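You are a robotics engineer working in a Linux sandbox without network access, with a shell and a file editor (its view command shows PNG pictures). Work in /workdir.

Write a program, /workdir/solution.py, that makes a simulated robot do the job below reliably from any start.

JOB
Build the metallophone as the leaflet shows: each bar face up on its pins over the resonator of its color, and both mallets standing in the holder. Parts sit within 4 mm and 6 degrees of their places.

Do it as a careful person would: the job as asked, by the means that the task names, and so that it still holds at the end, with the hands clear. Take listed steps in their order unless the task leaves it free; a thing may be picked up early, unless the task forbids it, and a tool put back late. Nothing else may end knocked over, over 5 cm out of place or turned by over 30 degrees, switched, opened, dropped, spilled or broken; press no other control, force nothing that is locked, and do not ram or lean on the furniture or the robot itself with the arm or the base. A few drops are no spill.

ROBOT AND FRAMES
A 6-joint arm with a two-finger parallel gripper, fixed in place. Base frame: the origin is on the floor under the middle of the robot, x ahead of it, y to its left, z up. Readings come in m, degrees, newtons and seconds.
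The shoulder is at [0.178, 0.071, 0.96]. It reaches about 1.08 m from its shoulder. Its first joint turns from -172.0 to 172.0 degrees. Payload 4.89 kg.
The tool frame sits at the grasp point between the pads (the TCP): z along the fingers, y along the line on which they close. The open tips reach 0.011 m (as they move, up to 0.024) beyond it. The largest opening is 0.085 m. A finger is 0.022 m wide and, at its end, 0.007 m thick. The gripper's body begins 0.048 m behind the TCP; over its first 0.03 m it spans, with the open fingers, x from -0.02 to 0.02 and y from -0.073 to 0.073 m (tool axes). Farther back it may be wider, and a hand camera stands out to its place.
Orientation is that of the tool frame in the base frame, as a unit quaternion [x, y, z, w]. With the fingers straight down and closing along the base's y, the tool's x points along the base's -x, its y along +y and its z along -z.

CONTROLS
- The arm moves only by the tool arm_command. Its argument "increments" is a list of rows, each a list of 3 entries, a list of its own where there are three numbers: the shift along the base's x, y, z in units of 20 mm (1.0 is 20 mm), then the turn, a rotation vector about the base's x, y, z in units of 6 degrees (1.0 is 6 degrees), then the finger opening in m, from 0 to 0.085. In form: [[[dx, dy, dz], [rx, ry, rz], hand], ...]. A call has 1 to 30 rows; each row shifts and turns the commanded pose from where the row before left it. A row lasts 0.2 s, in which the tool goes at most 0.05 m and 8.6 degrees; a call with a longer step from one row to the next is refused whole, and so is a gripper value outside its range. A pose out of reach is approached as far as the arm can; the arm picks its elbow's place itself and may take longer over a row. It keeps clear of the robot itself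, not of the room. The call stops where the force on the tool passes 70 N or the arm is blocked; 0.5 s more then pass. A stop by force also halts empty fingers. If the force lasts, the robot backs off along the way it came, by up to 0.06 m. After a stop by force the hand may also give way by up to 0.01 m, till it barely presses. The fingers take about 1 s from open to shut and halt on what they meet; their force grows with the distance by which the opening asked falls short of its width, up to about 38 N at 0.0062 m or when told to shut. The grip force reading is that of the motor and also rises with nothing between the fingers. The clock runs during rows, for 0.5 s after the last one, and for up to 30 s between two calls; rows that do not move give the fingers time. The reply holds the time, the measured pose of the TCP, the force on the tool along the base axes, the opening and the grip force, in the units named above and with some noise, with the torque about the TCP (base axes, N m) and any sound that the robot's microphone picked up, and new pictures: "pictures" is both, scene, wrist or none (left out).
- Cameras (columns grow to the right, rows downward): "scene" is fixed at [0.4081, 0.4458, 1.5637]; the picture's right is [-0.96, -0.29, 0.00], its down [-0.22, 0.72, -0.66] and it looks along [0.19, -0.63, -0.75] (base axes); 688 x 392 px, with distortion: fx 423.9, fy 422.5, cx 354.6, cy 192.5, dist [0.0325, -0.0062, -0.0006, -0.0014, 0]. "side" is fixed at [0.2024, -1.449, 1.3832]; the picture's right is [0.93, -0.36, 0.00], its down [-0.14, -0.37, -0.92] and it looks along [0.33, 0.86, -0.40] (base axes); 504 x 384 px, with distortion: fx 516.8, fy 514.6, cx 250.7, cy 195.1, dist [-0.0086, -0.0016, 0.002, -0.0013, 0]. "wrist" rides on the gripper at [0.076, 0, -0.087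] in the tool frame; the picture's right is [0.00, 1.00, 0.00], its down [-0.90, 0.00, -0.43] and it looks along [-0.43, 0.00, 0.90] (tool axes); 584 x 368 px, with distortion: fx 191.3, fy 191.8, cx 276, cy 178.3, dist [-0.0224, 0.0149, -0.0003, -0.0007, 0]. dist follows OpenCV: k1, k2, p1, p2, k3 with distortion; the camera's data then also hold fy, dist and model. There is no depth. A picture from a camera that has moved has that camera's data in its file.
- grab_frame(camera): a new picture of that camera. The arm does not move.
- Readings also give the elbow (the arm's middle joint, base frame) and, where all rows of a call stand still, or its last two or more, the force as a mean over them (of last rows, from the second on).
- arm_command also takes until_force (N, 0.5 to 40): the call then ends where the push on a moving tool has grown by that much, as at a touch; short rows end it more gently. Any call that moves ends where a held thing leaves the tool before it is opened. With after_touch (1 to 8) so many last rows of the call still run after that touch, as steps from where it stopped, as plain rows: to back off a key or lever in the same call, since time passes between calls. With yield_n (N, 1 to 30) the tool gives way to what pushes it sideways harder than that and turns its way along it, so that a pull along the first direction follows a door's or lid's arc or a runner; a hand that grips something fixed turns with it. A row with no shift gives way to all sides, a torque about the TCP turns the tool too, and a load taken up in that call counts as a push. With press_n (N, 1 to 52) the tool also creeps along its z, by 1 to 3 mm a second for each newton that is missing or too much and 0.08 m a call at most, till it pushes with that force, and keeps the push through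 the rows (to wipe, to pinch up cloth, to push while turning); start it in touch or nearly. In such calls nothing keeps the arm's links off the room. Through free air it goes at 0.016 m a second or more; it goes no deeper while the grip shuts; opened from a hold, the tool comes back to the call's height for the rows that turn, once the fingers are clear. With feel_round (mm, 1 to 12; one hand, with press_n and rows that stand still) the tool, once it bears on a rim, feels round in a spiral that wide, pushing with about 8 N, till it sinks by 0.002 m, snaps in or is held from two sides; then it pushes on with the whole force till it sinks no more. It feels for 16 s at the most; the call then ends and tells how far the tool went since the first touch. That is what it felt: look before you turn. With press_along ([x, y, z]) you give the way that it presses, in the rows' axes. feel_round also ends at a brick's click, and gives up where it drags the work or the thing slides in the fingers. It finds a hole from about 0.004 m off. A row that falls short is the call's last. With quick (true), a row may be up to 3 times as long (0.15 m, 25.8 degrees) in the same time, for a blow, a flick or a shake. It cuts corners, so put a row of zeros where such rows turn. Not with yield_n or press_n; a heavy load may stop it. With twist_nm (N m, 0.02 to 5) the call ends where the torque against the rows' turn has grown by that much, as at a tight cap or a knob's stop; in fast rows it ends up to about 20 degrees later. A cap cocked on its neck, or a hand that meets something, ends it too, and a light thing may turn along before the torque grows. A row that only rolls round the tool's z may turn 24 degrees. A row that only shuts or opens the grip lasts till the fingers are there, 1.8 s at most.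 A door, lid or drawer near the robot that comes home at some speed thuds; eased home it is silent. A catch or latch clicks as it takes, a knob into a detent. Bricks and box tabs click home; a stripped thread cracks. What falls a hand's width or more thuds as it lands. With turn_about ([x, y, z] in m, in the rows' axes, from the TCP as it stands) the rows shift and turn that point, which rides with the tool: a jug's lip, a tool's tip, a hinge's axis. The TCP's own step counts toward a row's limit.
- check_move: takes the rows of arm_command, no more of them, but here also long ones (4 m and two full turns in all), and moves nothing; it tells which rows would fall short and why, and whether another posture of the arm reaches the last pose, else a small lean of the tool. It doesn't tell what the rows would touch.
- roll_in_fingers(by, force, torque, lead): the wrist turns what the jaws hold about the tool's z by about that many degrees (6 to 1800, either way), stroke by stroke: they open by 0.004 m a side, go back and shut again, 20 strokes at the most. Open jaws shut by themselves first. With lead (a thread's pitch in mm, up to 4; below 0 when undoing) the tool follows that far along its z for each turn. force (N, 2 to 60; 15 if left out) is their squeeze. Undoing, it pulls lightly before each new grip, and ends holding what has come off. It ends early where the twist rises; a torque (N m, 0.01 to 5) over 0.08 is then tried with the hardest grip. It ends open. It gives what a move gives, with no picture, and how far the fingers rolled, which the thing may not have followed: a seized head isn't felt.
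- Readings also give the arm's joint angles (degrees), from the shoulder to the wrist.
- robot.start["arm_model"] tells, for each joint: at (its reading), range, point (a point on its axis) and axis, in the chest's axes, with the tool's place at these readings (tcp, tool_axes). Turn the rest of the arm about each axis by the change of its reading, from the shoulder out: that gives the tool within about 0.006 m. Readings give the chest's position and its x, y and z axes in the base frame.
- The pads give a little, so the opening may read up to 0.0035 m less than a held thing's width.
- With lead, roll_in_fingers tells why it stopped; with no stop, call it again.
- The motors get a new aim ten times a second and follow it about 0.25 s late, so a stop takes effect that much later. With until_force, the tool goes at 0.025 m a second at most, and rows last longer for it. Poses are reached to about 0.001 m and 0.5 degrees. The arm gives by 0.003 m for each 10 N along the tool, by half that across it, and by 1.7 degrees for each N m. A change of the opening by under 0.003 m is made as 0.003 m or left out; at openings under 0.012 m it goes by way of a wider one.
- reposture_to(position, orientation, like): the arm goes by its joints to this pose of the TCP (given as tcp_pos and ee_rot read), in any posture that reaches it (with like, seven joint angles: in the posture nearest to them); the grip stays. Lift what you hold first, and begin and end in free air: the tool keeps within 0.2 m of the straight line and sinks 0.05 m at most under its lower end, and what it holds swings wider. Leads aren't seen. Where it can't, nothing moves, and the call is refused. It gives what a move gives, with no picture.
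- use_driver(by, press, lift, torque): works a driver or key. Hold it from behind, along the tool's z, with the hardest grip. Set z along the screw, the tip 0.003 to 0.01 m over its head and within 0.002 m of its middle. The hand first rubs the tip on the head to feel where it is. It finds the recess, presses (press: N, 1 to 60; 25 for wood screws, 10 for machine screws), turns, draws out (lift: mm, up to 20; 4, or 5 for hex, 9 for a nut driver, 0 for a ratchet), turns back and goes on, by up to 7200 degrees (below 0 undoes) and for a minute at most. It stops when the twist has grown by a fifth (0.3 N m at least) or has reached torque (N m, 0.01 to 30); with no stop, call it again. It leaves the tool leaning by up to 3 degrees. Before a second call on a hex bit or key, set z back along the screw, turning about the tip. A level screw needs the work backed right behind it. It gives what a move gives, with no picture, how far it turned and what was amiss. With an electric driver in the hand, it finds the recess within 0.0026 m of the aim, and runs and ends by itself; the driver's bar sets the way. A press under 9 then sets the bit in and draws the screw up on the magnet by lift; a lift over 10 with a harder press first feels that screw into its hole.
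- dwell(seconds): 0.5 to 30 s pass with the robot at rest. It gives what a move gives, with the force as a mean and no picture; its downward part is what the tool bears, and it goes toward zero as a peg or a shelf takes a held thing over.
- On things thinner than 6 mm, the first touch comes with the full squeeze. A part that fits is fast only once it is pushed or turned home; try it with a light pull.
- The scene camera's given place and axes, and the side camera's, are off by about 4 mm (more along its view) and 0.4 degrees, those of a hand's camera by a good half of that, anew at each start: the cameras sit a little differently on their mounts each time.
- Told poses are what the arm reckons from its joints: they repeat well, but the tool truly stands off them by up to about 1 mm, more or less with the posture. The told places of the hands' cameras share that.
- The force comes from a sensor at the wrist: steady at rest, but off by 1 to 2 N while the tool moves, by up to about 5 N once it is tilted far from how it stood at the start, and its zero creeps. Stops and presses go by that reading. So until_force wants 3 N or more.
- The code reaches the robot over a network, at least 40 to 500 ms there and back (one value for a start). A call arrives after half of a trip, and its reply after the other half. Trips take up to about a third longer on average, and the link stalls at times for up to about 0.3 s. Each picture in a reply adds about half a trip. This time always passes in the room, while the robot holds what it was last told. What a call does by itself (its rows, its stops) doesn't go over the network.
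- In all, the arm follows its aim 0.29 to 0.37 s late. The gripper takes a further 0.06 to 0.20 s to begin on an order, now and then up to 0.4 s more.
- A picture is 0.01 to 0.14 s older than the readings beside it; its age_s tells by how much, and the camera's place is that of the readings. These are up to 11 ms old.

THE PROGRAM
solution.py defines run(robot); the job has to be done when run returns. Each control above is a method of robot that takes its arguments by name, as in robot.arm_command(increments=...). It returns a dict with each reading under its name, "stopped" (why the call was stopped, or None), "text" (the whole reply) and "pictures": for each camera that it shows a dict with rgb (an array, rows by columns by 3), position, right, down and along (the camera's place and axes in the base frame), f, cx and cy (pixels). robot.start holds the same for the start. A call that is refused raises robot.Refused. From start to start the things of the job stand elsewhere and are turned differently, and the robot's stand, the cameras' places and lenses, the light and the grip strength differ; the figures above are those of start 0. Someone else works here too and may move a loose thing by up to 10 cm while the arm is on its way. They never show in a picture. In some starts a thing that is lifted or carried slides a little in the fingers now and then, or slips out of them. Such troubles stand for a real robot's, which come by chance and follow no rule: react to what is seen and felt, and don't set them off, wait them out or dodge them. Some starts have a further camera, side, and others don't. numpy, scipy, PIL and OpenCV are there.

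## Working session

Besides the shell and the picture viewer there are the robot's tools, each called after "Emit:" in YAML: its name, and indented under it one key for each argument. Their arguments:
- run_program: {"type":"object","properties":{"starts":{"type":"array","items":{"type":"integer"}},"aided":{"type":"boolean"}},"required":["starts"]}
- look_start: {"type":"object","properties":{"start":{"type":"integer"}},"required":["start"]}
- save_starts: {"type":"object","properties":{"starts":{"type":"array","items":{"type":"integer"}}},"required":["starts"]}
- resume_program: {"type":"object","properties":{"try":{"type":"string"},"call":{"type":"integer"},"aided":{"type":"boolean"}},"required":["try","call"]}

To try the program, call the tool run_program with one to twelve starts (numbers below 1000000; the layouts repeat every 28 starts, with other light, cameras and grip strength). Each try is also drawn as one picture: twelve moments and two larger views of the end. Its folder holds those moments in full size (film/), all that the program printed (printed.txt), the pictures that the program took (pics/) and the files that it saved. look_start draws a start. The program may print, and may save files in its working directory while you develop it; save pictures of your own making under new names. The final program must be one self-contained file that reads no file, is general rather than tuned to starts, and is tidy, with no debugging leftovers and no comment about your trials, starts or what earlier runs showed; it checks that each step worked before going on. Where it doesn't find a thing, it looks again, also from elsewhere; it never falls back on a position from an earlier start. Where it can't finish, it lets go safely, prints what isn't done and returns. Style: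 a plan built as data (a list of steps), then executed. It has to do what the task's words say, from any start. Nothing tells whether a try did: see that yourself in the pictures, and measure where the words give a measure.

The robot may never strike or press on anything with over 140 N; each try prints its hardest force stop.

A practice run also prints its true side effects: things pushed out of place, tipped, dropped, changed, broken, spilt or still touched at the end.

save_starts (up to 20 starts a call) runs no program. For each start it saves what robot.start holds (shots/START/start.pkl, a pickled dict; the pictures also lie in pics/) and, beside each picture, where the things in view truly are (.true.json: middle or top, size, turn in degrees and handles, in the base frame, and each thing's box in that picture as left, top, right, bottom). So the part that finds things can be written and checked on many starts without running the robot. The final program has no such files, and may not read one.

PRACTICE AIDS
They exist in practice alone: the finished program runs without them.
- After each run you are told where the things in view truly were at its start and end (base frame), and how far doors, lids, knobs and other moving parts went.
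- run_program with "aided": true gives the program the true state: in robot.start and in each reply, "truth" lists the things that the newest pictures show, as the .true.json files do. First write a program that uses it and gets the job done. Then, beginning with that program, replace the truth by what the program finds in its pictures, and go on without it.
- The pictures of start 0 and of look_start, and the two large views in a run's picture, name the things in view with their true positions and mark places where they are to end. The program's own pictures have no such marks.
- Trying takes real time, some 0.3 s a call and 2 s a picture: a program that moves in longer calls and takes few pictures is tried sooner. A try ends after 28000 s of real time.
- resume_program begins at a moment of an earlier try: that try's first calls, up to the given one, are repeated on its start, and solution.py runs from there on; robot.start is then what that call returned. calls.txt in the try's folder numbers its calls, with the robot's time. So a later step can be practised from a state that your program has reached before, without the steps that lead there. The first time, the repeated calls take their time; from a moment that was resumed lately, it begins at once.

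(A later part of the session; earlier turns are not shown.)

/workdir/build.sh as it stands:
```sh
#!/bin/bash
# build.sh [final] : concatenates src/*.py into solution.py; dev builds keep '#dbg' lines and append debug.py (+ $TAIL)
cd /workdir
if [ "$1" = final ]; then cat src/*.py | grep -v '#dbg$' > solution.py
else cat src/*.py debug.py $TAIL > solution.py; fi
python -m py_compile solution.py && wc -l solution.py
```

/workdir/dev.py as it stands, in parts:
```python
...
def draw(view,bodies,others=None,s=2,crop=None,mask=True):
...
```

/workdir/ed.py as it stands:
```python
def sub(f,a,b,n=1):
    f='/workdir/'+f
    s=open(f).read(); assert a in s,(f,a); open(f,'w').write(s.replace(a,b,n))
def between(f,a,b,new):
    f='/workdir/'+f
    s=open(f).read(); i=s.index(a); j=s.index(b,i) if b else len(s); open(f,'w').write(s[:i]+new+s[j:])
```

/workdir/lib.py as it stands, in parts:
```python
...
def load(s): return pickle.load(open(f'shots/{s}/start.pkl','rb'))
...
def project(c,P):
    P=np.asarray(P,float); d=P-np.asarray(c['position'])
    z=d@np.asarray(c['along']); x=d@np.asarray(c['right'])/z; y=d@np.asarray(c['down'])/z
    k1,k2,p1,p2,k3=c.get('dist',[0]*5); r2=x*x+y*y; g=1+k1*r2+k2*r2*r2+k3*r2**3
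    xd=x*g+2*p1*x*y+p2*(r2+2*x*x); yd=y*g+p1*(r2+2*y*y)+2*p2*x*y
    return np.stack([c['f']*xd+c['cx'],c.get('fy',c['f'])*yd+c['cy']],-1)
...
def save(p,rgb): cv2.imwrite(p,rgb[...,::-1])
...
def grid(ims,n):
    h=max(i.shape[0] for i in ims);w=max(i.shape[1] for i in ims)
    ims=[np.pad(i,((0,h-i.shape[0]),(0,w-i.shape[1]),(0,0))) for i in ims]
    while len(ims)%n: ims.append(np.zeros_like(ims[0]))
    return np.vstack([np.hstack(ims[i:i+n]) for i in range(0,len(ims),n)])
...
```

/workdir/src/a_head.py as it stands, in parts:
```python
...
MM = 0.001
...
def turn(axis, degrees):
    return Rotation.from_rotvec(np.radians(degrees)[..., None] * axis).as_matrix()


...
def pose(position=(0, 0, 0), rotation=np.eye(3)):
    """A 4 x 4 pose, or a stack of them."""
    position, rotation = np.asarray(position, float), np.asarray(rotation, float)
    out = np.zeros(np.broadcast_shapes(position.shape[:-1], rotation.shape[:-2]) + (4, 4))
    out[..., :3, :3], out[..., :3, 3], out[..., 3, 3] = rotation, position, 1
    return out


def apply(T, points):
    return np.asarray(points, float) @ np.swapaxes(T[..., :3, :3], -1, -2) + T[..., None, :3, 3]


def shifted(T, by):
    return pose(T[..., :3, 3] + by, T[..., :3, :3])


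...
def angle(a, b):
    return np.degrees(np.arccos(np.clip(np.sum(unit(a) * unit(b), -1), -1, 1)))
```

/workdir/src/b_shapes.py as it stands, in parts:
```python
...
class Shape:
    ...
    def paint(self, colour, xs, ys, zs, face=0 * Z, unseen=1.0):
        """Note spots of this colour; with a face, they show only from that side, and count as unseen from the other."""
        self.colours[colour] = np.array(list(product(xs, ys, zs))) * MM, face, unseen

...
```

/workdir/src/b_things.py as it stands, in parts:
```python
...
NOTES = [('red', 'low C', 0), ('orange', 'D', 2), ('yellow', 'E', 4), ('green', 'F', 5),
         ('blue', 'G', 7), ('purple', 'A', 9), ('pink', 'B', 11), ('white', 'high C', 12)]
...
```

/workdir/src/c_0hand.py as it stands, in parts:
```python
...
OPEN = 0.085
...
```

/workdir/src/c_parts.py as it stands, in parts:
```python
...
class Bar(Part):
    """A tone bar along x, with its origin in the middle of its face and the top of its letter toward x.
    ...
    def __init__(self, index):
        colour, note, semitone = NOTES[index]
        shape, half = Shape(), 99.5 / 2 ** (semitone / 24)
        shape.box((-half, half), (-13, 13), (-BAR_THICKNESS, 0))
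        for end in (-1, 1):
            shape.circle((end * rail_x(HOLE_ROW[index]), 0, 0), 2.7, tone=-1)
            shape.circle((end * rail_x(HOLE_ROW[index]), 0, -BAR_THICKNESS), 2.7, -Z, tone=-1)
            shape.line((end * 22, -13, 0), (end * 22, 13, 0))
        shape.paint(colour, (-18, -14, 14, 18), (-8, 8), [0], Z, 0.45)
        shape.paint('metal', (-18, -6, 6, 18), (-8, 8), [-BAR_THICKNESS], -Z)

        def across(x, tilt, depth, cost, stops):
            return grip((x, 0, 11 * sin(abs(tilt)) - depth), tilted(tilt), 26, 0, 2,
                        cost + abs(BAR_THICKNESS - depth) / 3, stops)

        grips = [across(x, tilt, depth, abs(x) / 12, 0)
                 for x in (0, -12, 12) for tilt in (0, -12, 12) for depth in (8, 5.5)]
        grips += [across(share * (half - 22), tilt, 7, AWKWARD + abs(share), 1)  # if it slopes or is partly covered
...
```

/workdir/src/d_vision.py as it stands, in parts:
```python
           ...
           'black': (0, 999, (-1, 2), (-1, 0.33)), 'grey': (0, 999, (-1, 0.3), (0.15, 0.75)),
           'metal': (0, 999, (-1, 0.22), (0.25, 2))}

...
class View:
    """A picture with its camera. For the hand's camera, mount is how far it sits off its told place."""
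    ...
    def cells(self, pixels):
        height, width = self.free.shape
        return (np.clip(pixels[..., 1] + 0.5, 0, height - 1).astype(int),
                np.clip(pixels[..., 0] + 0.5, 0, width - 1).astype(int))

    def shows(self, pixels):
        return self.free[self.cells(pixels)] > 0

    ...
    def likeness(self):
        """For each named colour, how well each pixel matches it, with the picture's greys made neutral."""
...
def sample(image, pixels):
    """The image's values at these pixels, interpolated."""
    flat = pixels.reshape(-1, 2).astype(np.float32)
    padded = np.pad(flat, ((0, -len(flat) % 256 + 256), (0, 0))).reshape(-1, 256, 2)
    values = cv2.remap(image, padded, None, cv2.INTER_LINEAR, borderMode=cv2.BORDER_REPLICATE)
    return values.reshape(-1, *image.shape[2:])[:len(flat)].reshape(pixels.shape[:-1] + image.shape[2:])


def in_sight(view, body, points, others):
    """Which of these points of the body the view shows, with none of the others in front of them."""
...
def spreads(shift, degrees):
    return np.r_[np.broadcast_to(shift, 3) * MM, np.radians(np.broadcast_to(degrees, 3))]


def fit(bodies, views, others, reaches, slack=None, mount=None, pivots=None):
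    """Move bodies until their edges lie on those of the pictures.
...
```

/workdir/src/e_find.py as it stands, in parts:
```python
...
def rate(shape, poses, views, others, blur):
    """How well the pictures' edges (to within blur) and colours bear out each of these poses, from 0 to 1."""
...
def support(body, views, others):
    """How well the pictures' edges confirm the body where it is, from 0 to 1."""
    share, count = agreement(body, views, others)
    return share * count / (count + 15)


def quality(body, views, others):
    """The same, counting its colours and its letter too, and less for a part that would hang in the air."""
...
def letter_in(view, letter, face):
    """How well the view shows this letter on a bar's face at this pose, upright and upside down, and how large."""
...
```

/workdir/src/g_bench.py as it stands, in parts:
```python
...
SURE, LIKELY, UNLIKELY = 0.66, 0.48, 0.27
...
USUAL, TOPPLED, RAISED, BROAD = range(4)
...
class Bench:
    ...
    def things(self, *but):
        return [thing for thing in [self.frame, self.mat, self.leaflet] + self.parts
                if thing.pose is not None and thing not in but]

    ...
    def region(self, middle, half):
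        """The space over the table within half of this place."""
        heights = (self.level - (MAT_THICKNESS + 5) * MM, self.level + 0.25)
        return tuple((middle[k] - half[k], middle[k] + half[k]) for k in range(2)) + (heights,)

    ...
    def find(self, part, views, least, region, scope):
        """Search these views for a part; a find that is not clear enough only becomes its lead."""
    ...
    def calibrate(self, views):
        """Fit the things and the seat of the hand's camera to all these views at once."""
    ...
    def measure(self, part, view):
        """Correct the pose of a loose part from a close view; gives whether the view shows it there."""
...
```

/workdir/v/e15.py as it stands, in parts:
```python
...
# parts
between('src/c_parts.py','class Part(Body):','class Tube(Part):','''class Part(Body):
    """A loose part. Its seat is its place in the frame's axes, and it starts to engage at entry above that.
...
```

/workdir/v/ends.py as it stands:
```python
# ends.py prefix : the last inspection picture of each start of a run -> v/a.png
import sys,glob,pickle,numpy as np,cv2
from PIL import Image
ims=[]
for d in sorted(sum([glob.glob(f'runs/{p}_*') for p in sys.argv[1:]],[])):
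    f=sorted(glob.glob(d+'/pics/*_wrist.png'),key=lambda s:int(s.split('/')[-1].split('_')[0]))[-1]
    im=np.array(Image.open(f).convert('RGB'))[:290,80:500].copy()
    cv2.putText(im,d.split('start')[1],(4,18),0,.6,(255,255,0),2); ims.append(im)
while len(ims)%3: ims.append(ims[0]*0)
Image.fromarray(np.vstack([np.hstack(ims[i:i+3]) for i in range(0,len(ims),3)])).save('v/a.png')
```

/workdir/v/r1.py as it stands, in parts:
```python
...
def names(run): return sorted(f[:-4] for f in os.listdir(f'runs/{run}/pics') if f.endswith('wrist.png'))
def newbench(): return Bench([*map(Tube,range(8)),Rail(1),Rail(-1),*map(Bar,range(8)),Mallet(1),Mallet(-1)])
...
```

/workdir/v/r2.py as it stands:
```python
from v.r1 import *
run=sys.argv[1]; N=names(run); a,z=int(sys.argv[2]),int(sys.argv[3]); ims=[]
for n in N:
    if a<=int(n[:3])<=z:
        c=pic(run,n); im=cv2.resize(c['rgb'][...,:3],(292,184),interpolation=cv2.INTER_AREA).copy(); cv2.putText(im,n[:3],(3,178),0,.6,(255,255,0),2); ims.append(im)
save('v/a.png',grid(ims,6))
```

```bash
cd /workdir && export OMP_NUM_THREADS=1 PYTHONPATH=$PYTHONPATH:/workdir; cat > v/x1.py <<'E'
from v.r1 import *
run='036_start28015'; N=names(run); S=pickle.load(open(f'v/{run}.pkl','rb')); b=newbench()
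for t in [b.frame,b.mat,b.leaflet]+b.parts: t.pose=S['poses'].get(t.name)
b.level=S['level']; mount=S['mount']
V=[View(pic(run,n),mount,OPEN) for n in N[1:18]]
D=[p for p in b.parts if p.name.startswith('D')][0]; Fb=[p for p in b.parts if p.name.startswith('F')][0]
D.pose=shifted(Fb.pose,(-0.056,0,0)); fit({D:spreads(2,2)},V,b.things(),(3,2))
print(D.pose.round(4))
for B in (D,Fb):
  print(B.name,'support',support(B,V,b.things()),'quality',quality(B,V,b.things()), 'rate',[rate(B.shape,np.array([B.pose,B.pose@Bar.OVER]),V,[],bl*MM).round(2) for bl in (7,1.5)])
  for n,v in zip(N[1:],V):
    m,s=letter_in(v,B.letter,B.pose); o=[]
    for c,(spots,face,_) in B.shape.colours.items():
        P=apply(B.pose,spots); P=P[in_sight(v,B,P,b.things())]
        if len(P): px=v.project(P); o+=[c,round(float(v.likeness[c][v.cells(px)].mean()),2),sample(v.rgb,px).mean(0).round(2)]
    if o: print('  ',n[:3],m.round(2),round(s),*o)
E
python v/x1.py
```

```text
[[-0.0003  1.     -0.0006  0.5985]
 [-1.     -0.0003  0.0001  0.109 ]
 [ 0.0001  0.0006  1.      0.7639]
 [ 0.      0.      0.      1.    ]]
D bar support 0.7926167250611594 quality 0.5577418892081368 rate [array([0.27, 0.19]), array([0.23, 0.15])]
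   005 [0.92 0.81] 11 orange 0.0 [221.12 175.91 125.24] metal 0.0 [218.66 173.11 125.38]
   007 [0.92 0.83] 12 orange 0.31 [251.11 182.15 109.96] metal 0.11 [234.34 173.53 113.34]
   020 [0. 0.] 0 orange 0.0 [223.34 172.75 107.86] metal 1.0 [141.   136.22 131.69]
   023 [0.88 0.74] 14 orange 0.03 [235.   174.33 106.23] metal 0.03 [199.32 151.83 102.37]
   025 [0.96 0.76] 20 orange 0.06 [236.39 177.17 113.35] metal 0.0 [235.37 176.73 113.45]
   030 [0.88 0.83] 16 orange 0.49 [225.67 156.96  87.79] metal 0.28 [139.71 106.53  77.25]
   033 [0. 0.] 6 orange 0.0 [196.67 153.48 104.09] metal 0.25 [149.52 116.44  83.64]
F bar support 0.7639862267563454 quality 0.9549827834454317 rate [array([0.84, 0.18]), array([0.64, 0.14])]
   005 [0.69 0.14] 10 green 1.0 [129.93 183.11 114.42] metal 0.0 [134.5  183.76 119.85]
   007 [0.65 0.26] 11 green 1.0 [124.19 186.58 104.69] metal 0.12 [136.11 188.75 119.54]
   010 [0.53 0.36] 14 green 1.0 [126.76 190.02 100.03] metal 0.25 [134.07 177.18 112.52]
   018 [0. 0.] 0 metal 1.0 [125.94 123.2  118.42]
   020 [0.64 0.25] 15 green 1.0 [125.98 184.61 103.53] metal 0.61 [120.34 140.1  110.72]
   023 [0.7  0.21] 12 green 1.0 [125.88 189.   102.26] metal 0.32 [131.17 166.52 115.09]
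   025 [0.76 0.19] 17 green 1.0 [121.94 183.46  98.93] metal 0.11 [134.97 189.67 114.43]
   030 [0.57 0.28] 16 green 1.0 [106.85 168.3   87.06] metal 0.61 [102.   129.92  93.34]
   033 [0. 0.] 6 green 0.96 [122.29 165.59 102.64] metal 0.28 [114.03 141.84  99.78]
```

```bash
cd /workdir && export OMP_NUM_THREADS=1 PYTHONPATH=$PYTHONPATH:/workdir; cat > v/x2.py <<'E'
from v.r1 import *
run='036_start28015'; N=names(run); S=pickle.load(open(f'v/{run}.pkl','rb')); b=newbench()
for t in [b.frame,b.mat,b.leaflet]+b.parts: t.pose=S['poses'].get(t.name)
b.level=S['level']; mount=S['mount']
for p in b.parts[:11]: p.pose=b.frame.pose@p.seat; p.seated=True
D=b.parts[11]; T0=pose((.5985,.109,.7639),turn(Z,-90)); T1=pose((.656,-.328,.757),turn(Z,-121))
ims=[]
for n,T in ((252,T0),(304,T0),(368,T1),(418,T1),(426,T1),(449,T1)):
    v=View(pic(run,f'{n}_wrist'),mount,0.04); D.pose=T; fit({D:spreads(2,2)},[v],b.things(),(4,3,2))
    print(n,'sup',round(support(D,[v],b.things()),2),letter_in(v,'D',D.pose),'tilt',angle(v.told[:3,2],-Z).round())
    im=draw(v,[D],b.things(),s=1,mask=False); cv2.putText(im,str(n),(3,20),0,.6,(255,255,0),2); ims.append(im)
    D.pose=D.pose@Bar.OVER; print('   over:',b.measure(D,v),D.pose[2,2].round(2))
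save('v/a.png',grid(ims,3))
E
python v/x2.py; cat > v/x3.py <<'E'
# label colours of all bars at their nominal places, per start (first overviews + survey views)
from v.r1 import *
def hsv(v,px):
    pixels=v.rgb[v.clear>0]+1; top=pixels.max(1)
    greys=np.r_[pixels[(pixels.min(1)>0.7*top)&(top>50)&(top<235)],np.ones((99,3))]
    cast=np.median(greys/greys.mean(1,keepdims=True),0)
    return np.median(cv2.cvtColor((sample(v.rgb,px)/cast/255).astype(np.float32)[None],cv2.COLOR_RGB2HSV)[0],0)
fr={'25017':(.85,-.152),'26017':(.8,-.052),'27004':(.85,-.102),'28015':(.8,-.202),'29024':(.85,-.152),'30025':(.85,-.102)}
dx={0:-.032,1:-.2,2:.08,3:-.144,5:.024,6:-.088}
for s,(x,y) in fr.items():
    run='036_start'+s; N=names(run); V=[View(pic(run,n),np.eye(4),OPEN) for n in N[9:13]]
    for i,d in dx.items():
        B=Bar(i); c=NOTES[i][0]; o=[]
        for v in V:
            B.pose=pose((x+d,y+.312,.764),turn(Z,-90)); P=apply(B.pose,B.shape.colours[c][0])
            if not v.shows(v.project(P)).all(): continue
            fit({B:spreads(2,1)},[v],[],(4,3,2)); P=apply(B.pose,B.shape.colours[c][0]); px=v.project(P); h=hsv(v,px)
            o.append(f'{h[0]:.0f}/{h[1]:.2f}/{h[2]:.2f}={v.likeness[c][v.cells(px)].mean():.1f}')
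        print(s,c,*o)
E
python v/x3.py | sort -k2,2 -s
```

```text
252 sup 0.8 (array([0.8719, 0.8114], dtype=float32), np.float64(12.146046124618458)) tilt 34.0
   over: True 1.0
304 sup 0.77 (array([0.8764, 0.7746], dtype=float32), np.float64(18.46939308606498)) tilt 30.0
   over: True 1.0
368 sup 0.77 (array([0.8788, 0.7531], dtype=float32), np.float64(15.65384135954912)) tilt 19.0
   over: True 1.0
418 sup 0.82 (array([0.9786, 0.8026], dtype=float32), np.float64(20.563682036770235)) tilt 36.0
   over: True 1.0
426 sup 0.82 (array([0.9109, 0.7043], dtype=float32), np.float64(11.843405275858968)) tilt 19.0
   over: True 1.0
449 sup 0.0 (array([0., 0.], dtype=float32), np.float64(0.0)) tilt 8.0
   over: False -1.0
25017 green 106/0.50/0.50=1.0 108/0.46/0.51=1.0 114/0.45/0.48=1.0
26017 green 105/0.50/0.68=1.0 106/0.46/0.66=1.0 113/0.45/0.61=1.0
27004 green 106/0.49/0.77=1.0 107/0.45/0.64=1.0 118/0.44/0.58=1.0
28015 green 109/0.45/0.78=1.0 107/0.46/0.78=1.0 109/0.47/0.73=1.0
29024 green 109/0.48/0.58=1.0 109/0.49/0.60=1.0 117/0.46/0.59=1.0
30025 green 109/0.47/0.74=1.0 108/0.45/0.69=1.0 117/0.44/0.63=1.0
25017 orange 26/0.76/0.73=1.0 24/0.68/0.75=1.0 23/0.66/0.69=1.0
26017 orange 26/0.77/0.97=1.0 23/0.65/0.92=1.0 24/0.69/0.89=1.0
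27004 orange 30/0.73/1.00=0.8 25/0.64/0.87=1.0 25/0.68/0.82=1.0
28015 orange 35/0.52/0.89=0.0 33/0.50/0.90=0.1 31/0.59/0.86=0.5
29024 orange 27/0.73/0.85=0.9 26/0.73/0.91=1.0 27/0.70/0.87=0.9
30025 orange 29/0.72/0.99=0.8 24/0.68/1.01=1.0 23/0.68/0.90=1.0
25017 pink 347/0.35/0.73=0.9 343/0.34/0.78=1.0
26017 pink 348/0.35/0.96=0.9 343/0.33/0.95=1.0
27004 pink 347/0.33/0.86=0.9 342/0.31/0.91=1.0
28015 pink 346/0.33/0.72=0.9 344/0.34/0.72=1.0
29024 pink 348/0.39/0.66=0.9 335/0.35/0.64=1.0
30025 pink 347/0.33/0.99=0.9 342/0.34/0.99=1.0
25017 purple 293/0.34/0.42=1.0 281/0.40/0.43=1.0 290/0.39/0.45=1.0
26017 purple 296/0.34/0.57=1.0 284/0.39/0.54=1.0 291/0.40/0.55=1.0
27004 purple 293/0.36/0.51=1.0 279/0.41/0.59=1.0 290/0.40/0.56=1.0
28015 purple 288/0.34/0.52=1.0 284/0.38/0.53=1.0 288/0.39/0.55=1.0
29024 purple 289/0.40/0.37=1.0 276/0.45/0.39=1.0 279/0.41/0.40=1.0
30025 purple 290/0.34/0.56=1.0 279/0.38/0.56=1.0 288/0.38/0.60=1.0
25017 red 7/0.72/0.58=1.0 5/0.67/0.59=1.0 5/0.70/0.62=1.0
26017 red 7/0.72/0.80=1.0 5/0.66/0.73=1.0 6/0.69/0.77=1.0
27004 red 7/0.71/0.72=1.0 5/0.62/0.77=1.0 6/0.71/0.76=1.0
28015 red 6/0.66/0.57=1.0 4/0.65/0.60=1.0 5/0.70/0.55=1.0
29024 red 6/0.75/0.51=1.0 4/0.68/0.48=1.0 5/0.67/0.50=1.0
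30025 red 7/0.67/0.80=1.0 5/0.63/0.74=1.0 6/0.70/0.80=1.0
25017 yellow 47/0.73/0.76=1.0 49/0.75/0.72=1.0 47/0.80/0.81=1.0
26017 yellow 48/0.72/1.03=1.0 48/0.76/0.92=1.0 47/0.81/0.96=1.0
27004 yellow 49/0.71/0.88=1.0 51/0.74/0.90=1.0 48/0.72/0.90=1.0
28015 yellow 48/0.68/0.76=1.0 48/0.72/0.73=1.0 48/0.78/0.76=1.0
29024 yellow 48/0.73/0.85=1.0 52/0.73/0.80=1.0 51/0.76/0.82=1.0
30025 yellow 47/0.69/1.00=1.0 49/0.72/0.92=1.0 49/0.77/1.01=1.0
```

View /workdir/v/a.png

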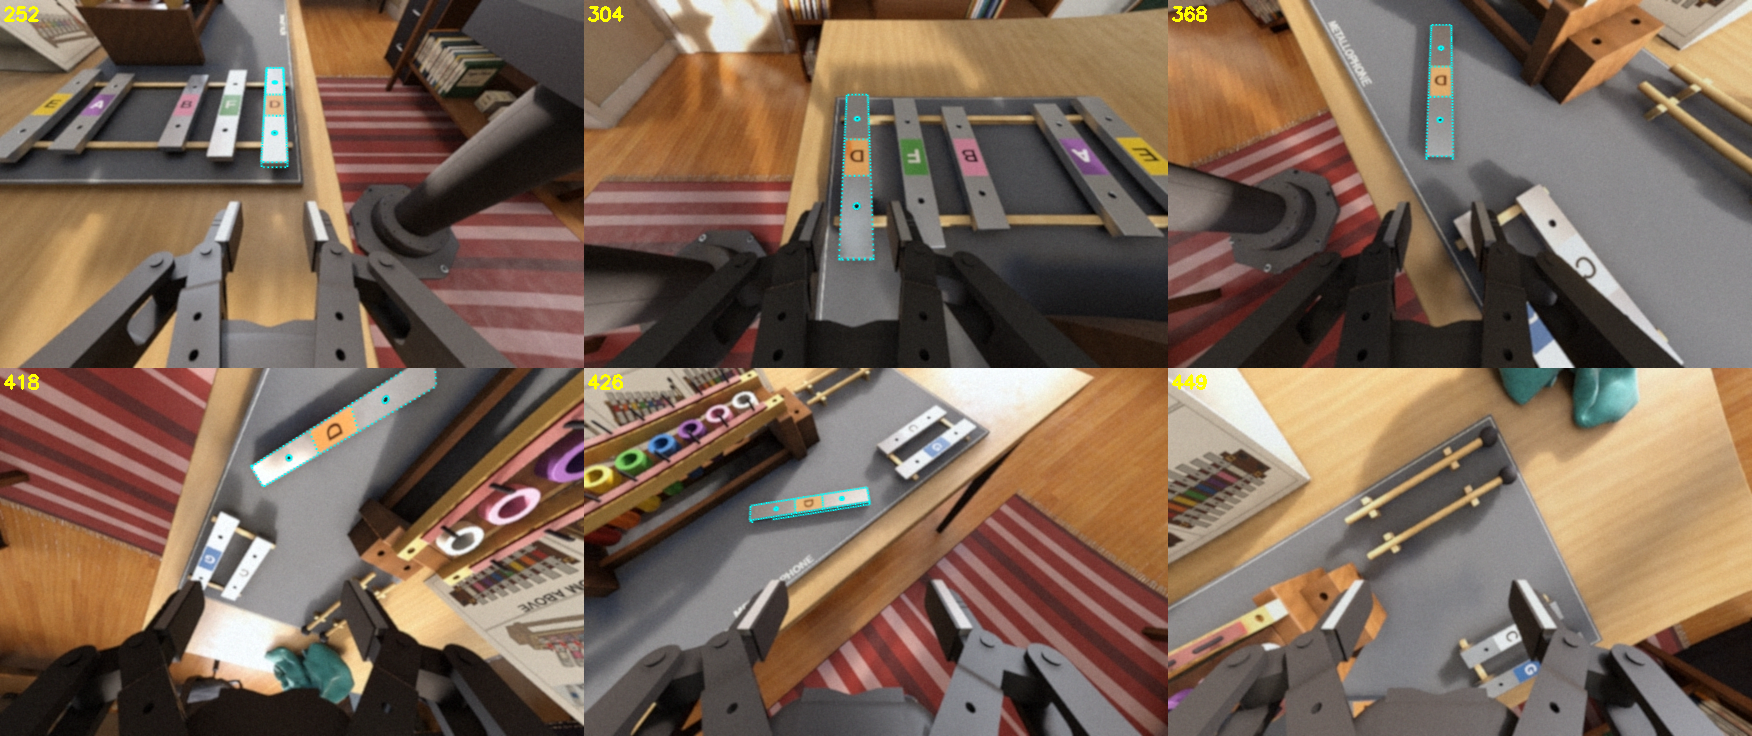

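```bash
cd /workdir && export OMP_NUM_THREADS=1 PYTHONPATH=$PYTHONPATH:/workdir; python - <<'E'
from ed import sub
import glob
d=glob.glob('src/d_*.py')[0]
sub(d,"'metal': (0, 999, (-1, 0.22), (0.25, 2))}","'metal': (0, 999, (-1, 0.22), (0.25, 2)), 'amber': (28, 13, (0.38, 2), (0.2, 2))}")
sub('src/c_parts.py',"        shape.paint(colour, (-18, -14, 14, 18), (-8, 8), [0], Z, 0.45)\n",
"        label = 'amber' if colour == 'orange' else colour  # sheen makes it paler and yellower than the resonator\n        shape.paint(label, (-18, -14, 14, 18), (-8, 8), [0], Z, 0.45)\n")
E
cat > v/x4.py <<'E'
from v.r1 import *
def d(w,*a):
    if w=='find': print('    ',*a,flush=True)
dev.dbg=d
S=pickle.load(open('v/036_start28015.pkl','rb'))
def bench(off=(0,0,0)):
    b=newbench()
    for t in (b.frame,b.mat,b.leaflet): t.pose=shifted(S['poses'][t.name],off)
    b.level=S['level']; return b
if sys.argv[1]=='a':
    run='036_start28015'
    for name,ns in (('survey',[n[:3] for n in names(run)[1:18]]),('looks',[243,245,247,249]),('face down',[313,315,317]),('face up on mat',[329,331,333]),('again',[375,377,379])):
        b=bench(); V=[View(pic(run,f'{n}_wrist'),S['mount'],OPEN) for n in ns]; D=b.parts[11]
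        if name!='survey':
            for p in b.parts: p.pose=S['poses'][p.name]
            for p in b.parts[:11]: p.pose=b.frame.pose@p.seat; p.seated=True
        D.pose=None; print(name)
        for scope in (USUAL,TOPPLED,BROAD):
            D.pose=D.lead=None; b.find(D,V,SURE,b.region(b.frame.pose[:3,3],(.36,.56)),scope)
else:
    for s,(x,y) in {'25017':(.85,-.152),'26017':(.8,-.052),'27004':(.85,-.102),'29024':(.85,-.152),'30025':(.85,-.102)}.items():
        run='036_start'+s; b=bench((x-.8,y+.202,0)); mount=np.eye(4); V=[View(pic(run,n),mount,OPEN) for n in names(run)[1:18]]
        b.calibrate(V); D=b.parts[11]; print(s)
        for k in range(3):
            D.pose=D.lead=None; b.find(D,V,SURE,b.region(b.frame.pose[:3,3],(.36,.56)),USUAL)
E
(python v/x4.py a > v/xa.txt 2>&1 & python v/x4.py b > v/xb.txt 2>&1; wait); cat v/xa.txt v/xb.txt
```

```text
survey
     D bar 1.09 [-200.3  311.7   10.8] 0.0 0
     D bar 1.09 [-200.3  311.7   10.8] 0.0 1
     D bar 1.09 [-200.3  311.7   10.8] 0.0 3
looks
     D bar 1.19 [-199.9  311.8   10.9] 0.0 0
     D bar 1.19 [-199.9  311.8   10.9] 0.0 1
     D bar 1.19 [-199.9  311.8   10.9] 0.0 3
face down
     D bar 0.24 [  97.9 -106.9   12.5] 44.0 0
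     D bar 0.17 [102.3 -90.   24. ] 140.1 1
     D bar 0.82 [-161.2 -125.6    3.5] 180.0 3
face up on mat
     D bar 1.05 [-144.2 -127.     4. ] 2.0 0
     D bar 1.05 [-144.2 -127.     4. ] 2.0 1
     D bar 1.05 [-144.2 -127.     4. ] 2.0 3
again
     D bar 1.2 [-144.3 -127.1    3.5] 0.0 0
     D bar 1.2 [-144.3 -127.1    3.5] 0.0 1
     D bar 1.2 [-144.3 -127.1    3.5] 0.0 3
25017
     D bar 1.02 [-199.7  312.2   10.7] 0.0 0
     D bar 1.02 [-199.7  312.2   10.7] 0.0 0
     D bar 1.02 [-199.7  312.2   10.7] 0.0 0
26017
     D bar 1.09 [-200.3  312.3   10.4] 0.0 0
     D bar 1.09 [-200.3  312.3   10.4] 0.0 0
     D bar 1.09 [-200.3  312.3   10.4] 0.0 0
27004
     D bar 1.07 [-199.7  312.3   10.9] 0.0 0
     D bar 1.07 [-199.7  312.3   10.9] 0.0 0
     D bar 1.07 [-199.7  312.3   10.9] 0.0 0
29024
     D bar 1.15 [-200.1  312.6   10.6] 0.0 0
     D bar 1.15 [-200.1  312.6   10.6] 0.0 0
     D bar 1.15 [-200.1  312.6   10.6] 0.0 0
30025
     D bar 1.12 [-199.5  312.3   10.6] 0.0 0
     D bar 1.12 [-199.5  312.3   10.6] 0.0 0
     D bar 1.12 [-199.5  312.3   10.6] 0.0 0
```

```bash
cd /workdir && ./build.sh final && awk 'length>120' solution.py; grep -c dbg solution.py; diff v/final_033.py solution.py; cp solution.py v/final_037.py; python v/ends.py 036
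```

```text
1929 solution.py
0
537c537,538
<         shape.paint(colour, (-18, -14, 14, 18), (-8, 8), [0], Z, 0.45)
---
>         label = 'amber' if colour == 'orange' else colour  # sheen makes it paler and yellower than the resonator
>         shape.paint(label, (-18, -14, 14, 18), (-8, 8), [0], Z, 0.45)
600c601
<            'metal': (0, 999, (-1, 0.22), (0.25, 2))}
---
>            'metal': (0, 999, (-1, 0.22), (0.25, 2)), 'amber': (28, 13, (0.38, 2), (0.2, 2))}
```

View /workdir/v/a.png

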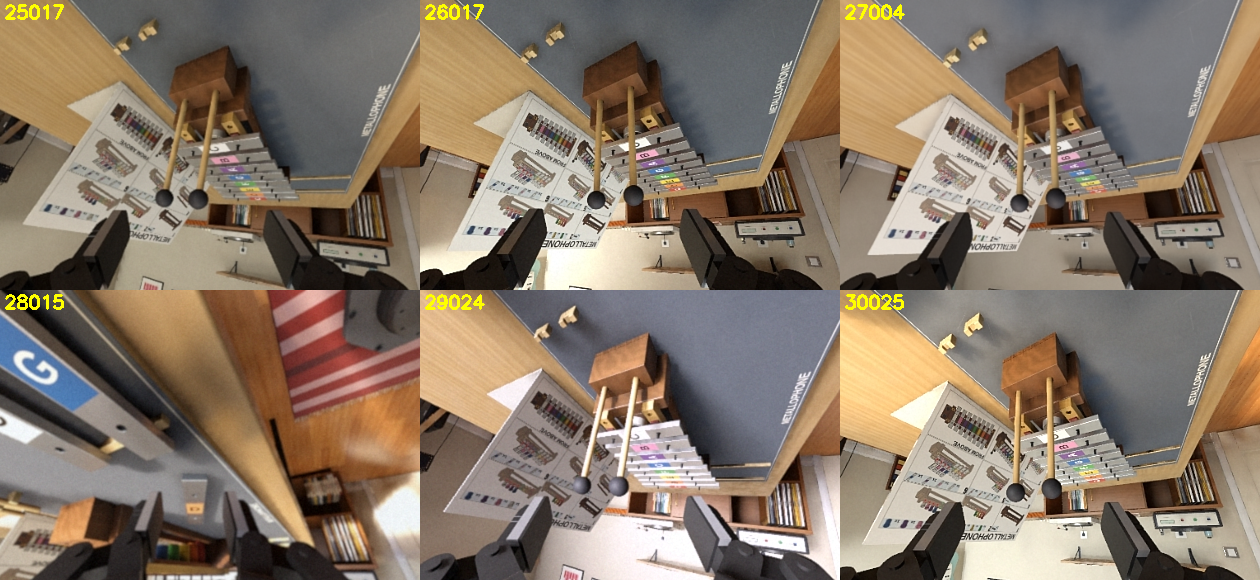

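Emit:
run_program:
  starts: [28015,31025,32007,33022,34011,35026]

```text
start 28015: the program ran to its end; ended at 776 s after 319 calls; force stops 0; side effects: none; picture: runs/037_start28015/film.png
truly, at the start (base frame, m): pin rail middle [0.61, -0.22, 0.765], turned -90.0 degrees; pin rail middle [0.665, -0.22, 0.765], turned -90.0 degrees; low c tone bar middle [0.768, 0.11, 0.76], turned -90.0 degrees; red resonator middle [0.778, -0.516, 0.788], turned -90.0 degrees; d tone bar middle [0.6, 0.11, 0.76], turned -90.0 degrees; orange resonator middle [0.709, -0.466, 0.784], turned 65.0 degrees; e tone bar middle [0.88, 0.11, 0.76], turned -90.0 degrees; yellow resonator middle [0.778, -0.636, 0.78], turned -90.0 degrees; f tone bar middle [0.656, 0.11, 0.76], turned -90.0 degrees; green resonator middle [0.708, -0.528, 0.778], turned 7.0 degrees; g tone bar middle [0.6, -0.55, 0.76], turned -90.0 degrees; blue resonator middle [0.717, -0.609, 0.775], turned -87.0 degrees; a tone bar middle [0.824, 0.11, 0.76], turned -90.0 degrees; purple resonator middle [0.778, -0.576, 0.772], turned -90.0 degrees; b tone bar middle [0.712, 0.11, 0.76], turned -90.0 degrees; pink resonator middle [0.615, -0.435, 0.769], turned 85.0 degrees
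truly, at the end (base frame, m): pin rail middle [0.754, -0.202, 0.841], turned -87.0 degrees; pin rail middle [0.846, -0.203, 0.841], turned -93.0 degrees; low c tone bar middle [0.8, -0.062, 0.846], turned 0.0 degrees; red resonator middle [0.8, -0.063, 0.798], turned -69.0 degrees; d tone bar middle [0.8, -0.102, 0.846], turned 0.0 degrees; orange resonator middle [0.8, -0.102, 0.802], turned 92.0 degrees; e tone bar middle [0.8, -0.142, 0.846], turned 0.0 degrees; yellow resonator middle [0.801, -0.142, 0.806], turned -137.0 degrees; f tone bar middle [0.799, -0.182, 0.846], turned 0.0 degrees; green resonator middle [0.8, -0.182, 0.808], turned 34.0 degrees; g tone bar middle [0.8, -0.222, 0.846], turned 0.0 degrees; blue resonator middle [0.8, -0.222, 0.811], turned -115.0 degrees; a tone bar middle [0.8, -0.263, 0.846], turned 0.0 degrees; purple resonator middle [0.8, -0.262, 0.814], turned -122.0 degrees; b tone bar middle [0.799, -0.303, 0.846], turned 0.0 degrees; pink resonator middle [0.8, -0.302, 0.817], turned 100.0 degrees
The metallophone is built.

start 31025: the program ran to its end; ended at 857 s after 348 calls; force stops 0; side effects: none; picture: runs/037_start31025/film.png
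truly, at the start (base frame, m): pin rail middle [0.56, -0.27, 0.765], turned -90.0 degrees; pin rail middle [0.615, -0.27, 0.765], turned -90.0 degrees; low c tone bar middle [0.718, 0.06, 0.76], turned -90.0 degrees; red resonator middle [0.727, -0.611, 0.788], turned 0.0 degrees; d tone bar middle [0.55, 0.06, 0.76], turned -90.0 degrees; orange resonator middle [0.668, -0.626, 0.784], turned -90.0 degrees; e tone bar middle [0.83, 0.06, 0.76], turned -90.0 degrees; yellow resonator middle [0.728, -0.686, 0.78], turned -90.0 degrees; f tone bar middle [0.606, 0.06, 0.76], turned -90.0 degrees; green resonator middle [0.538, -0.511, 0.778], turned 86.0 degrees; g tone bar middle [0.524, -0.661, 0.757], turned -73.0 degrees; blue resonator middle [0.668, -0.686, 0.775], turned -90.0 degrees; a tone bar middle [0.774, 0.06, 0.76], turned -90.0 degrees; purple resonator middle [0.656, -0.5, 0.772], turned -86.0 degrees; b tone bar middle [0.662, 0.06, 0.76], turned -90.0 degrees; pink resonator middle [0.668, -0.566, 0.769], turned -90.0 degrees
truly, at the end (base frame, m): pin rail middle [0.703, -0.252, 0.841], turned -87.0 degrees; pin rail middle [0.796, -0.252, 0.841], turned -93.0 degrees; low c tone bar middle [0.749, -0.113, 0.846], turned 0.0 degrees; red resonator middle [0.75, -0.112, 0.798], turned 109.0 degrees; d tone bar middle [0.75, -0.151, 0.846], turned 0.0 degrees; orange resonator middle [0.75, -0.152, 0.802], turned -80.0 degrees; e tone bar middle [0.749, -0.192, 0.846], turned 0.0 degrees; yellow resonator middle [0.75, -0.192, 0.806], turned -128.0 degrees; f tone bar middle [0.748, -0.232, 0.846], turned 0.0 degrees; green resonator middle [0.75, -0.232, 0.808], turned 113.0 degrees; g tone bar middle [0.749, -0.273, 0.846], turned 0.0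 degrees; blue resonator middle [0.75, -0.272, 0.811], turned -129.0 degrees; a tone bar middle [0.749, -0.311, 0.846], turned 0.0 degrees; purple resonator middle [0.75, -0.312, 0.814], turned -78.0 degrees; b tone bar middle [0.748, -0.352, 0.846], turned 0.0 degrees; pink resonator middle [0.75, -0.353, 0.817], turned -77.0 degrees
The metallophone is built.

start 32007: the program ran to its end; ended at 830 s after 326 calls; force stops 0; side effects: none; picture: runs/037_start32007/film.png
truly, at the start (base frame, m): pin rail middle [0.66, -0.12, 0.765], turned -90.0 degrees; pin rail middle [0.715, -0.12, 0.765], turned -90.0 degrees; low c tone bar middle [0.818, 0.21, 0.76], turned -90.0 degrees; red resonator middle [0.828, -0.416, 0.788], turned -90.0 degrees; d tone bar middle [0.65, 0.21, 0.76], turned -90.0 degrees; orange resonator middle [0.768, -0.476, 0.784], turned -90.0 degrees; e tone bar middle [0.93, 0.21, 0.76], turned -90.0 degrees; yellow resonator middle [0.828, -0.536, 0.78], turned -90.0 degrees; f tone bar middle [0.706, 0.21, 0.76], turned -90.0 degrees; green resonator middle [0.768, -0.356, 0.778], turned -90.0 degrees; g tone bar middle [0.65, -0.45, 0.76], turned -90.0 degrees; blue resonator middle [0.768, -0.536, 0.775], turned -90.0 degrees; a tone bar middle [0.874, 0.21, 0.76], turned -90.0 degrees; purple resonator middle [0.828, -0.476, 0.772], turned -90.0 degrees; b tone bar middle [0.762, 0.21, 0.76], turned -90.0 degrees; pink resonator middle [0.768, -0.416, 0.769], turned -90.0 degrees
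truly, at the end (base frame, m): pin rail middle [0.896, -0.102, 0.841], turned -93.0 degrees; pin rail middle [0.804, -0.102, 0.841], turned -87.0 degrees; low c tone bar middle [0.85, 0.038, 0.846], turned 0.0 degrees; red resonator middle [0.85, 0.038, 0.798], turned -56.0 degrees; d tone bar middle [0.85, -0.002, 0.846], turned 0.0 degrees; orange resonator middle [0.85, -0.002, 0.802], turned -71.0 degrees; e tone bar middle [0.85, -0.042, 0.846], turned 0.0 degrees; yellow resonator middle [0.85, -0.042, 0.806], turned -128.0 degrees; f tone bar middle [0.85, -0.082, 0.846], turned 0.0 degrees; green resonator middle [0.85, -0.082, 0.808], turned -79.0 degrees; g tone bar middle [0.849, -0.121, 0.846], turned 0.0 degrees; blue resonator middle [0.85, -0.122, 0.811], turned -115.0 degrees; a tone bar middle [0.85, -0.161, 0.846], turned 0.0 degrees; purple resonator middle [0.851, -0.163, 0.814], turned -115.0 degrees; b tone bar middle [0.849, -0.201, 0.846], turned 0.0 degrees; pink resonator middle [0.85, -0.202, 0.817], turned -79.0 degrees
The metallophone is built.

start 33022: the program ran to its end; ended at 750 s after 289 calls; force stops 0; side effects: none; picture: runs/037_start33022/film.png
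truly, at the start (base frame, m): pin rail middle [0.616, -0.12, 0.765], turned -82.0 degrees; pin rail middle [0.715, -0.12, 0.765], turned -90.0 degrees; low c tone bar middle [0.818, 0.21, 0.76], turned -90.0 degrees; red resonator middle [0.822, -0.429, 0.788], turned 95.0 degrees; d tone bar middle [0.65, 0.21, 0.76], turned -90.0 degrees; orange resonator middle [0.768, -0.476, 0.784], turned -90.0 degrees; e tone bar middle [0.93, 0.21, 0.76], turned -90.0 degrees; yellow resonator middle [0.828, -0.536, 0.78], turned -90.0 degrees; f tone bar middle [0.706, 0.21, 0.76], turned -90.0 degrees; green resonator middle [0.838, -0.355, 0.778], turned 117.0 degrees; g tone bar middle [0.65, -0.45, 0.76], turned -90.0 degrees; blue resonator middle [0.768, -0.536, 0.775], turned -90.0 degrees; a tone bar middle [0.874, 0.21, 0.76], turned -90.0 degrees; purple resonator middle [0.828, -0.476, 0.772], turned -90.0 degrees; b tone bar middle [0.762, 0.21, 0.76], turned -90.0 degrees; pink resonator middle [0.663, -0.335, 0.769], turned -5.0 degrees
truly, at the end (base frame, m): pin rail middle [0.804, -0.101, 0.841], turned -87.0 degrees; pin rail middle [0.896, -0.102, 0.841], turned -93.0 degrees; low c tone bar middle [0.85, 0.038, 0.846], turned 0.0 degrees; red resonator middle [0.85, 0.037, 0.798], turned 125.0 degrees; d tone bar middle [0.85, -0.002, 0.846], turned 0.0 degrees; orange resonator middle [0.85, -0.002, 0.802], turned -56.0 degrees; e tone bar middle [0.85, -0.042, 0.846], turned 0.0 degrees; yellow resonator middle [0.851, -0.042, 0.806], turned -131.0 degrees; f tone bar middle [0.85, -0.082, 0.846], turned 0.0 degrees; green resonator middle [0.85, -0.082, 0.808], turned 124.0 degrees; g tone bar middle [0.85, -0.121, 0.846], turned 0.0 degrees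; blue resonator middle [0.85, -0.122, 0.811], turned -113.0 degrees; a tone bar middle [0.85, -0.161, 0.846], turned 0.0 degrees; purple resonator middle [0.85, -0.161, 0.814], turned -109.0 degrees; b tone bar middle [0.85, -0.202, 0.846], turned 0.0 degrees; pink resonator middle [0.85, -0.202, 0.817], turned -57.0 degrees
The metallophone is built.

start 34011: the program ran to its end; ended at 763 s after 305 calls; force stops 0; side effects: none; picture: runs/037_start34011/film.png
truly, at the start (base frame, m): pin rail middle [0.66, -0.12, 0.765], turned -90.0 degrees; pin rail middle [0.715, -0.12, 0.765], turned -90.0 degrees; low c tone bar middle [0.818, 0.21, 0.76], turned -90.0 degrees; red resonator middle [0.828, -0.416, 0.788], turned -90.0 degrees; d tone bar middle [0.65, 0.21, 0.76], turned -90.0 degrees; orange resonator middle [0.765, -0.459, 0.784], turned -61.0 degrees; e tone bar middle [0.93, 0.21, 0.76], turned -90.0 degrees; yellow resonator middle [0.837, -0.543, 0.78], turned -70.0 degrees; f tone bar middle [0.706, 0.21, 0.76], turned -90.0 degrees; green resonator middle [0.768, -0.356, 0.778], turned -90.0 degrees; g tone bar middle [0.616, -0.474, 0.751], turned -90.0 degrees; blue resonator middle [0.768, -0.536, 0.775], turned -90.0 degrees; a tone bar middle [0.874, 0.21, 0.76], turned -90.0 degrees; purple resonator middle [0.828, -0.476, 0.772], turned -90.0 degrees; b tone bar middle [0.762, 0.21, 0.76], turned -90.0 degrees; pink resonator middle [0.705, -0.346, 0.769], turned -123.0 degrees
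truly, at the end (base frame, m): pin rail middle [0.896, -0.103, 0.841], turned -94.0 degrees; pin rail middle [0.804, -0.103, 0.841], turned -87.0 degrees; low c tone bar middle [0.851, 0.037, 0.846], turned 0.0 degrees; red resonator middle [0.85, 0.037, 0.798], turned -56.0 degrees; d tone bar middle [0.85, -0.003, 0.846], turned 0.0 degrees; orange resonator middle [0.85, -0.002, 0.802], turned -33.0 degrees; e tone bar middle [0.851, -0.042, 0.846], turned 0.0 degrees; yellow resonator middle [0.851, -0.043, 0.806], turned -107.0 degrees; f tone bar middle [0.85, -0.083, 0.846], turned 0.0 degrees; green resonator middle [0.85, -0.083, 0.808], turned -70.0 degrees; g tone bar middle [0.85, -0.122, 0.846], turned 0.0 degrees; blue resonator middle [0.85, -0.122, 0.811], turned -116.0 degrees; a tone bar middle [0.849, -0.162, 0.846], turned 0.0 degrees; purple resonator middle [0.849, -0.163, 0.814], turned -111.0 degrees; b tone bar middle [0.85, -0.202, 0.846], turned 0.0 degrees; pink resonator middle [0.85, -0.202, 0.817], turned -122.0 degrees
The metallophone is built.

start 35026: the program ran to its end; ended at 851 s after 292 calls; force stops 0; side effects: none; picture: runs/037_start35026/film.png
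truly, at the start (base frame, m): pin rail middle [0.61, -0.22, 0.765], turned -90.0 degrees; pin rail middle [0.665, -0.22, 0.765], turned -90.0 degrees; low c tone bar middle [0.768, 0.11, 0.76], turned -90.0 degrees; red resonator middle [0.778, -0.516, 0.788], turned -90.0 degrees; d tone bar middle [0.6, 0.11, 0.76], turned -90.0 degrees; orange resonator middle [0.718, -0.576, 0.784], turned -90.0 degrees; e tone bar middle [0.88, 0.11, 0.76], turned -90.0 degrees; yellow resonator middle [0.768, -0.646, 0.78], turned -166.0 degrees; f tone bar middle [0.656, 0.11, 0.76], turned -90.0 degrees; green resonator middle [0.718, -0.456, 0.778], turned -90.0 degrees; g tone bar middle [0.589, -0.598, 0.759], turned -84.0 degrees; blue resonator middle [0.718, -0.636, 0.775], turned -90.0 degrees; a tone bar middle [0.824, 0.11, 0.76], turned -90.0 degrees; purple resonator middle [0.778, -0.576, 0.772], turned -90.0 degrees; b tone bar middle [0.712, 0.11, 0.76], turned -90.0 degrees; pink resonator middle [0.718, -0.516, 0.769], turned -90.0 degrees
truly, at the end (base frame, m): pin rail middle [0.61, -0.22, 0.765], turned -90.0 degrees; pin rail middle [0.665, -0.22, 0.765], turned -90.0 degrees; low c tone bar middle [0.768, 0.11, 0.76], turned -90.0 degrees; red resonator middle [0.801, -0.062, 0.798], turned -56.0 degrees; d tone bar middle [0.6, 0.11, 0.76], turned -90.0 degrees; orange resonator middle [0.8, -0.102, 0.802], turned -75.0 degrees; e tone bar middle [0.88, 0.11, 0.76], turned -90.0 degrees; yellow resonator middle [0.867, -0.704, 0.755], turned 154.0 degrees; f tone bar middle [0.656, 0.11, 0.76], turned -90.0 degrees; green resonator middle [0.718, -0.456, 0.778], turned -90.0 degrees; g tone bar middle [0.589, -0.598, 0.759], turned -84.0 degrees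; blue resonator middle [0.718, -0.636, 0.775], turned -90.0 degrees; a tone bar middle [0.824, 0.11, 0.76], turned -90.0 degrees; purple resonator middle [0.778, -0.576, 0.772], turned -90.0 degrees; b tone bar middle [0.712, 0.11, 0.76], turned -90.0 degrees; pink resonator middle [0.718, -0.516, 0.769], turned -90.0 degrees
Could not fit the yellow resonator: no grip on it is in reach and clear of the other things. Not done: fit the yellow resonator, fit the green resonator, fit the blue resonator, fit the purple resonator, fit the pink resonator, fit the white resonator, fit the far pin rail, fit the near pin rail, fit the low C bar, fit the D bar, fit the E bar, fit the F bar, fit the G bar, fit the A bar, fit the B bar, fit the high C bar, fit the far mallet, fit the near mallet, inspect the instrument.
```

```bash
cd /workdir && export OMP_NUM_THREADS=1 PYTHONPATH=$PYTHONPATH:/workdir; python v/ends.py 037; cp v/a.png v/b.png; python v/r2.py 037_start35026 55 125; sed -n '/^class Tube/,/^class Rail/p' src/c_parts.py
```

```text
class Tube(Part):
    """A resonator along z, with its origin in the middle of its mouth."""

    funnel, faintest, rolls = [(2.6, FOOT), (0.9, 99)], 0.42, True

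    def __init__(self, index):
        colour, _, semitone = NOTES[index]
        shape, length = Shape(), 81.9 / 2 ** (semitone / 12) - 3
        shape.rod(0, 0, (-COLLAR, 0), 16)
        shape.rod(0, 0, (FOOT - length, -COLLAR), 12.8)
        shape.rod(0, 0, (-length, FOOT - length), 11)
        shape.circle((0, 0, 0), 16)
        shape.circle((0, 0, 0), 10, tone=-1)
        shape.circle((0, 0, -COLLAR), 16, -Z)
        shape.circle((0, 0, FOOT - length), 12.8, -Z)
        shape.paint(colour, (-8.5, 8.5), (-8.5, 8.5), (-1, -COLLAR, 6 - length))
        grips = [grip((0, 0, -COLLAR / 2), tilted(tilt), 32, 4 + abs(tilt) / 20, 24, 0.4 * (tilt < 0))
                 for tilt in range(-60, 76, 5)]
        grips += [grip((0, 0, z), tilted(side * tilt), 32, 4, 24, AWKWARD + abs(z + 6) / 10, int(tilt > 75))
                  for z in (-1, -6, -11, -16) for side in (-1, 1) for tilt in range(30, 141, 10) if z > -tilt / 4]
        grips += [grip((0, 0, z), tilted(side * tilt), 25.6, 4, 24, AWKWARD + 1, 1)  # by its body, if it has fallen
                  for z in np.arange(6 - length, -COLLAR - 12, 8) for side in (-1, 1) for tilt in range(60, 166, 15)]
        grips += [grip((0, 0, -length / 2), turn(X, side * 90) @ DOWN, length, 4, 24, 2 * AWKWARD, 1)
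                  for side in (-1, 1)]  # by its ends, if it lies against something
        super().__init__(f'{colour} resonator', shape, pose((0, HOLE_ROW[index] * MM, (FRAME_TOP + COLLAR) * MM)),
                         length - COLLAR, grips, [(0, 0, -length)])
        self.longest_drop = min(self.entry - 10 * MM, 20 * MM)
        self.rests = [np.eye(3), turn(Y, 90 - np.degrees(np.arctan(3.2 / (length - COLLAR - FOOT))))]
        self.stances = self.rests + [turn(X, 180)]


class Rail(Part):
```

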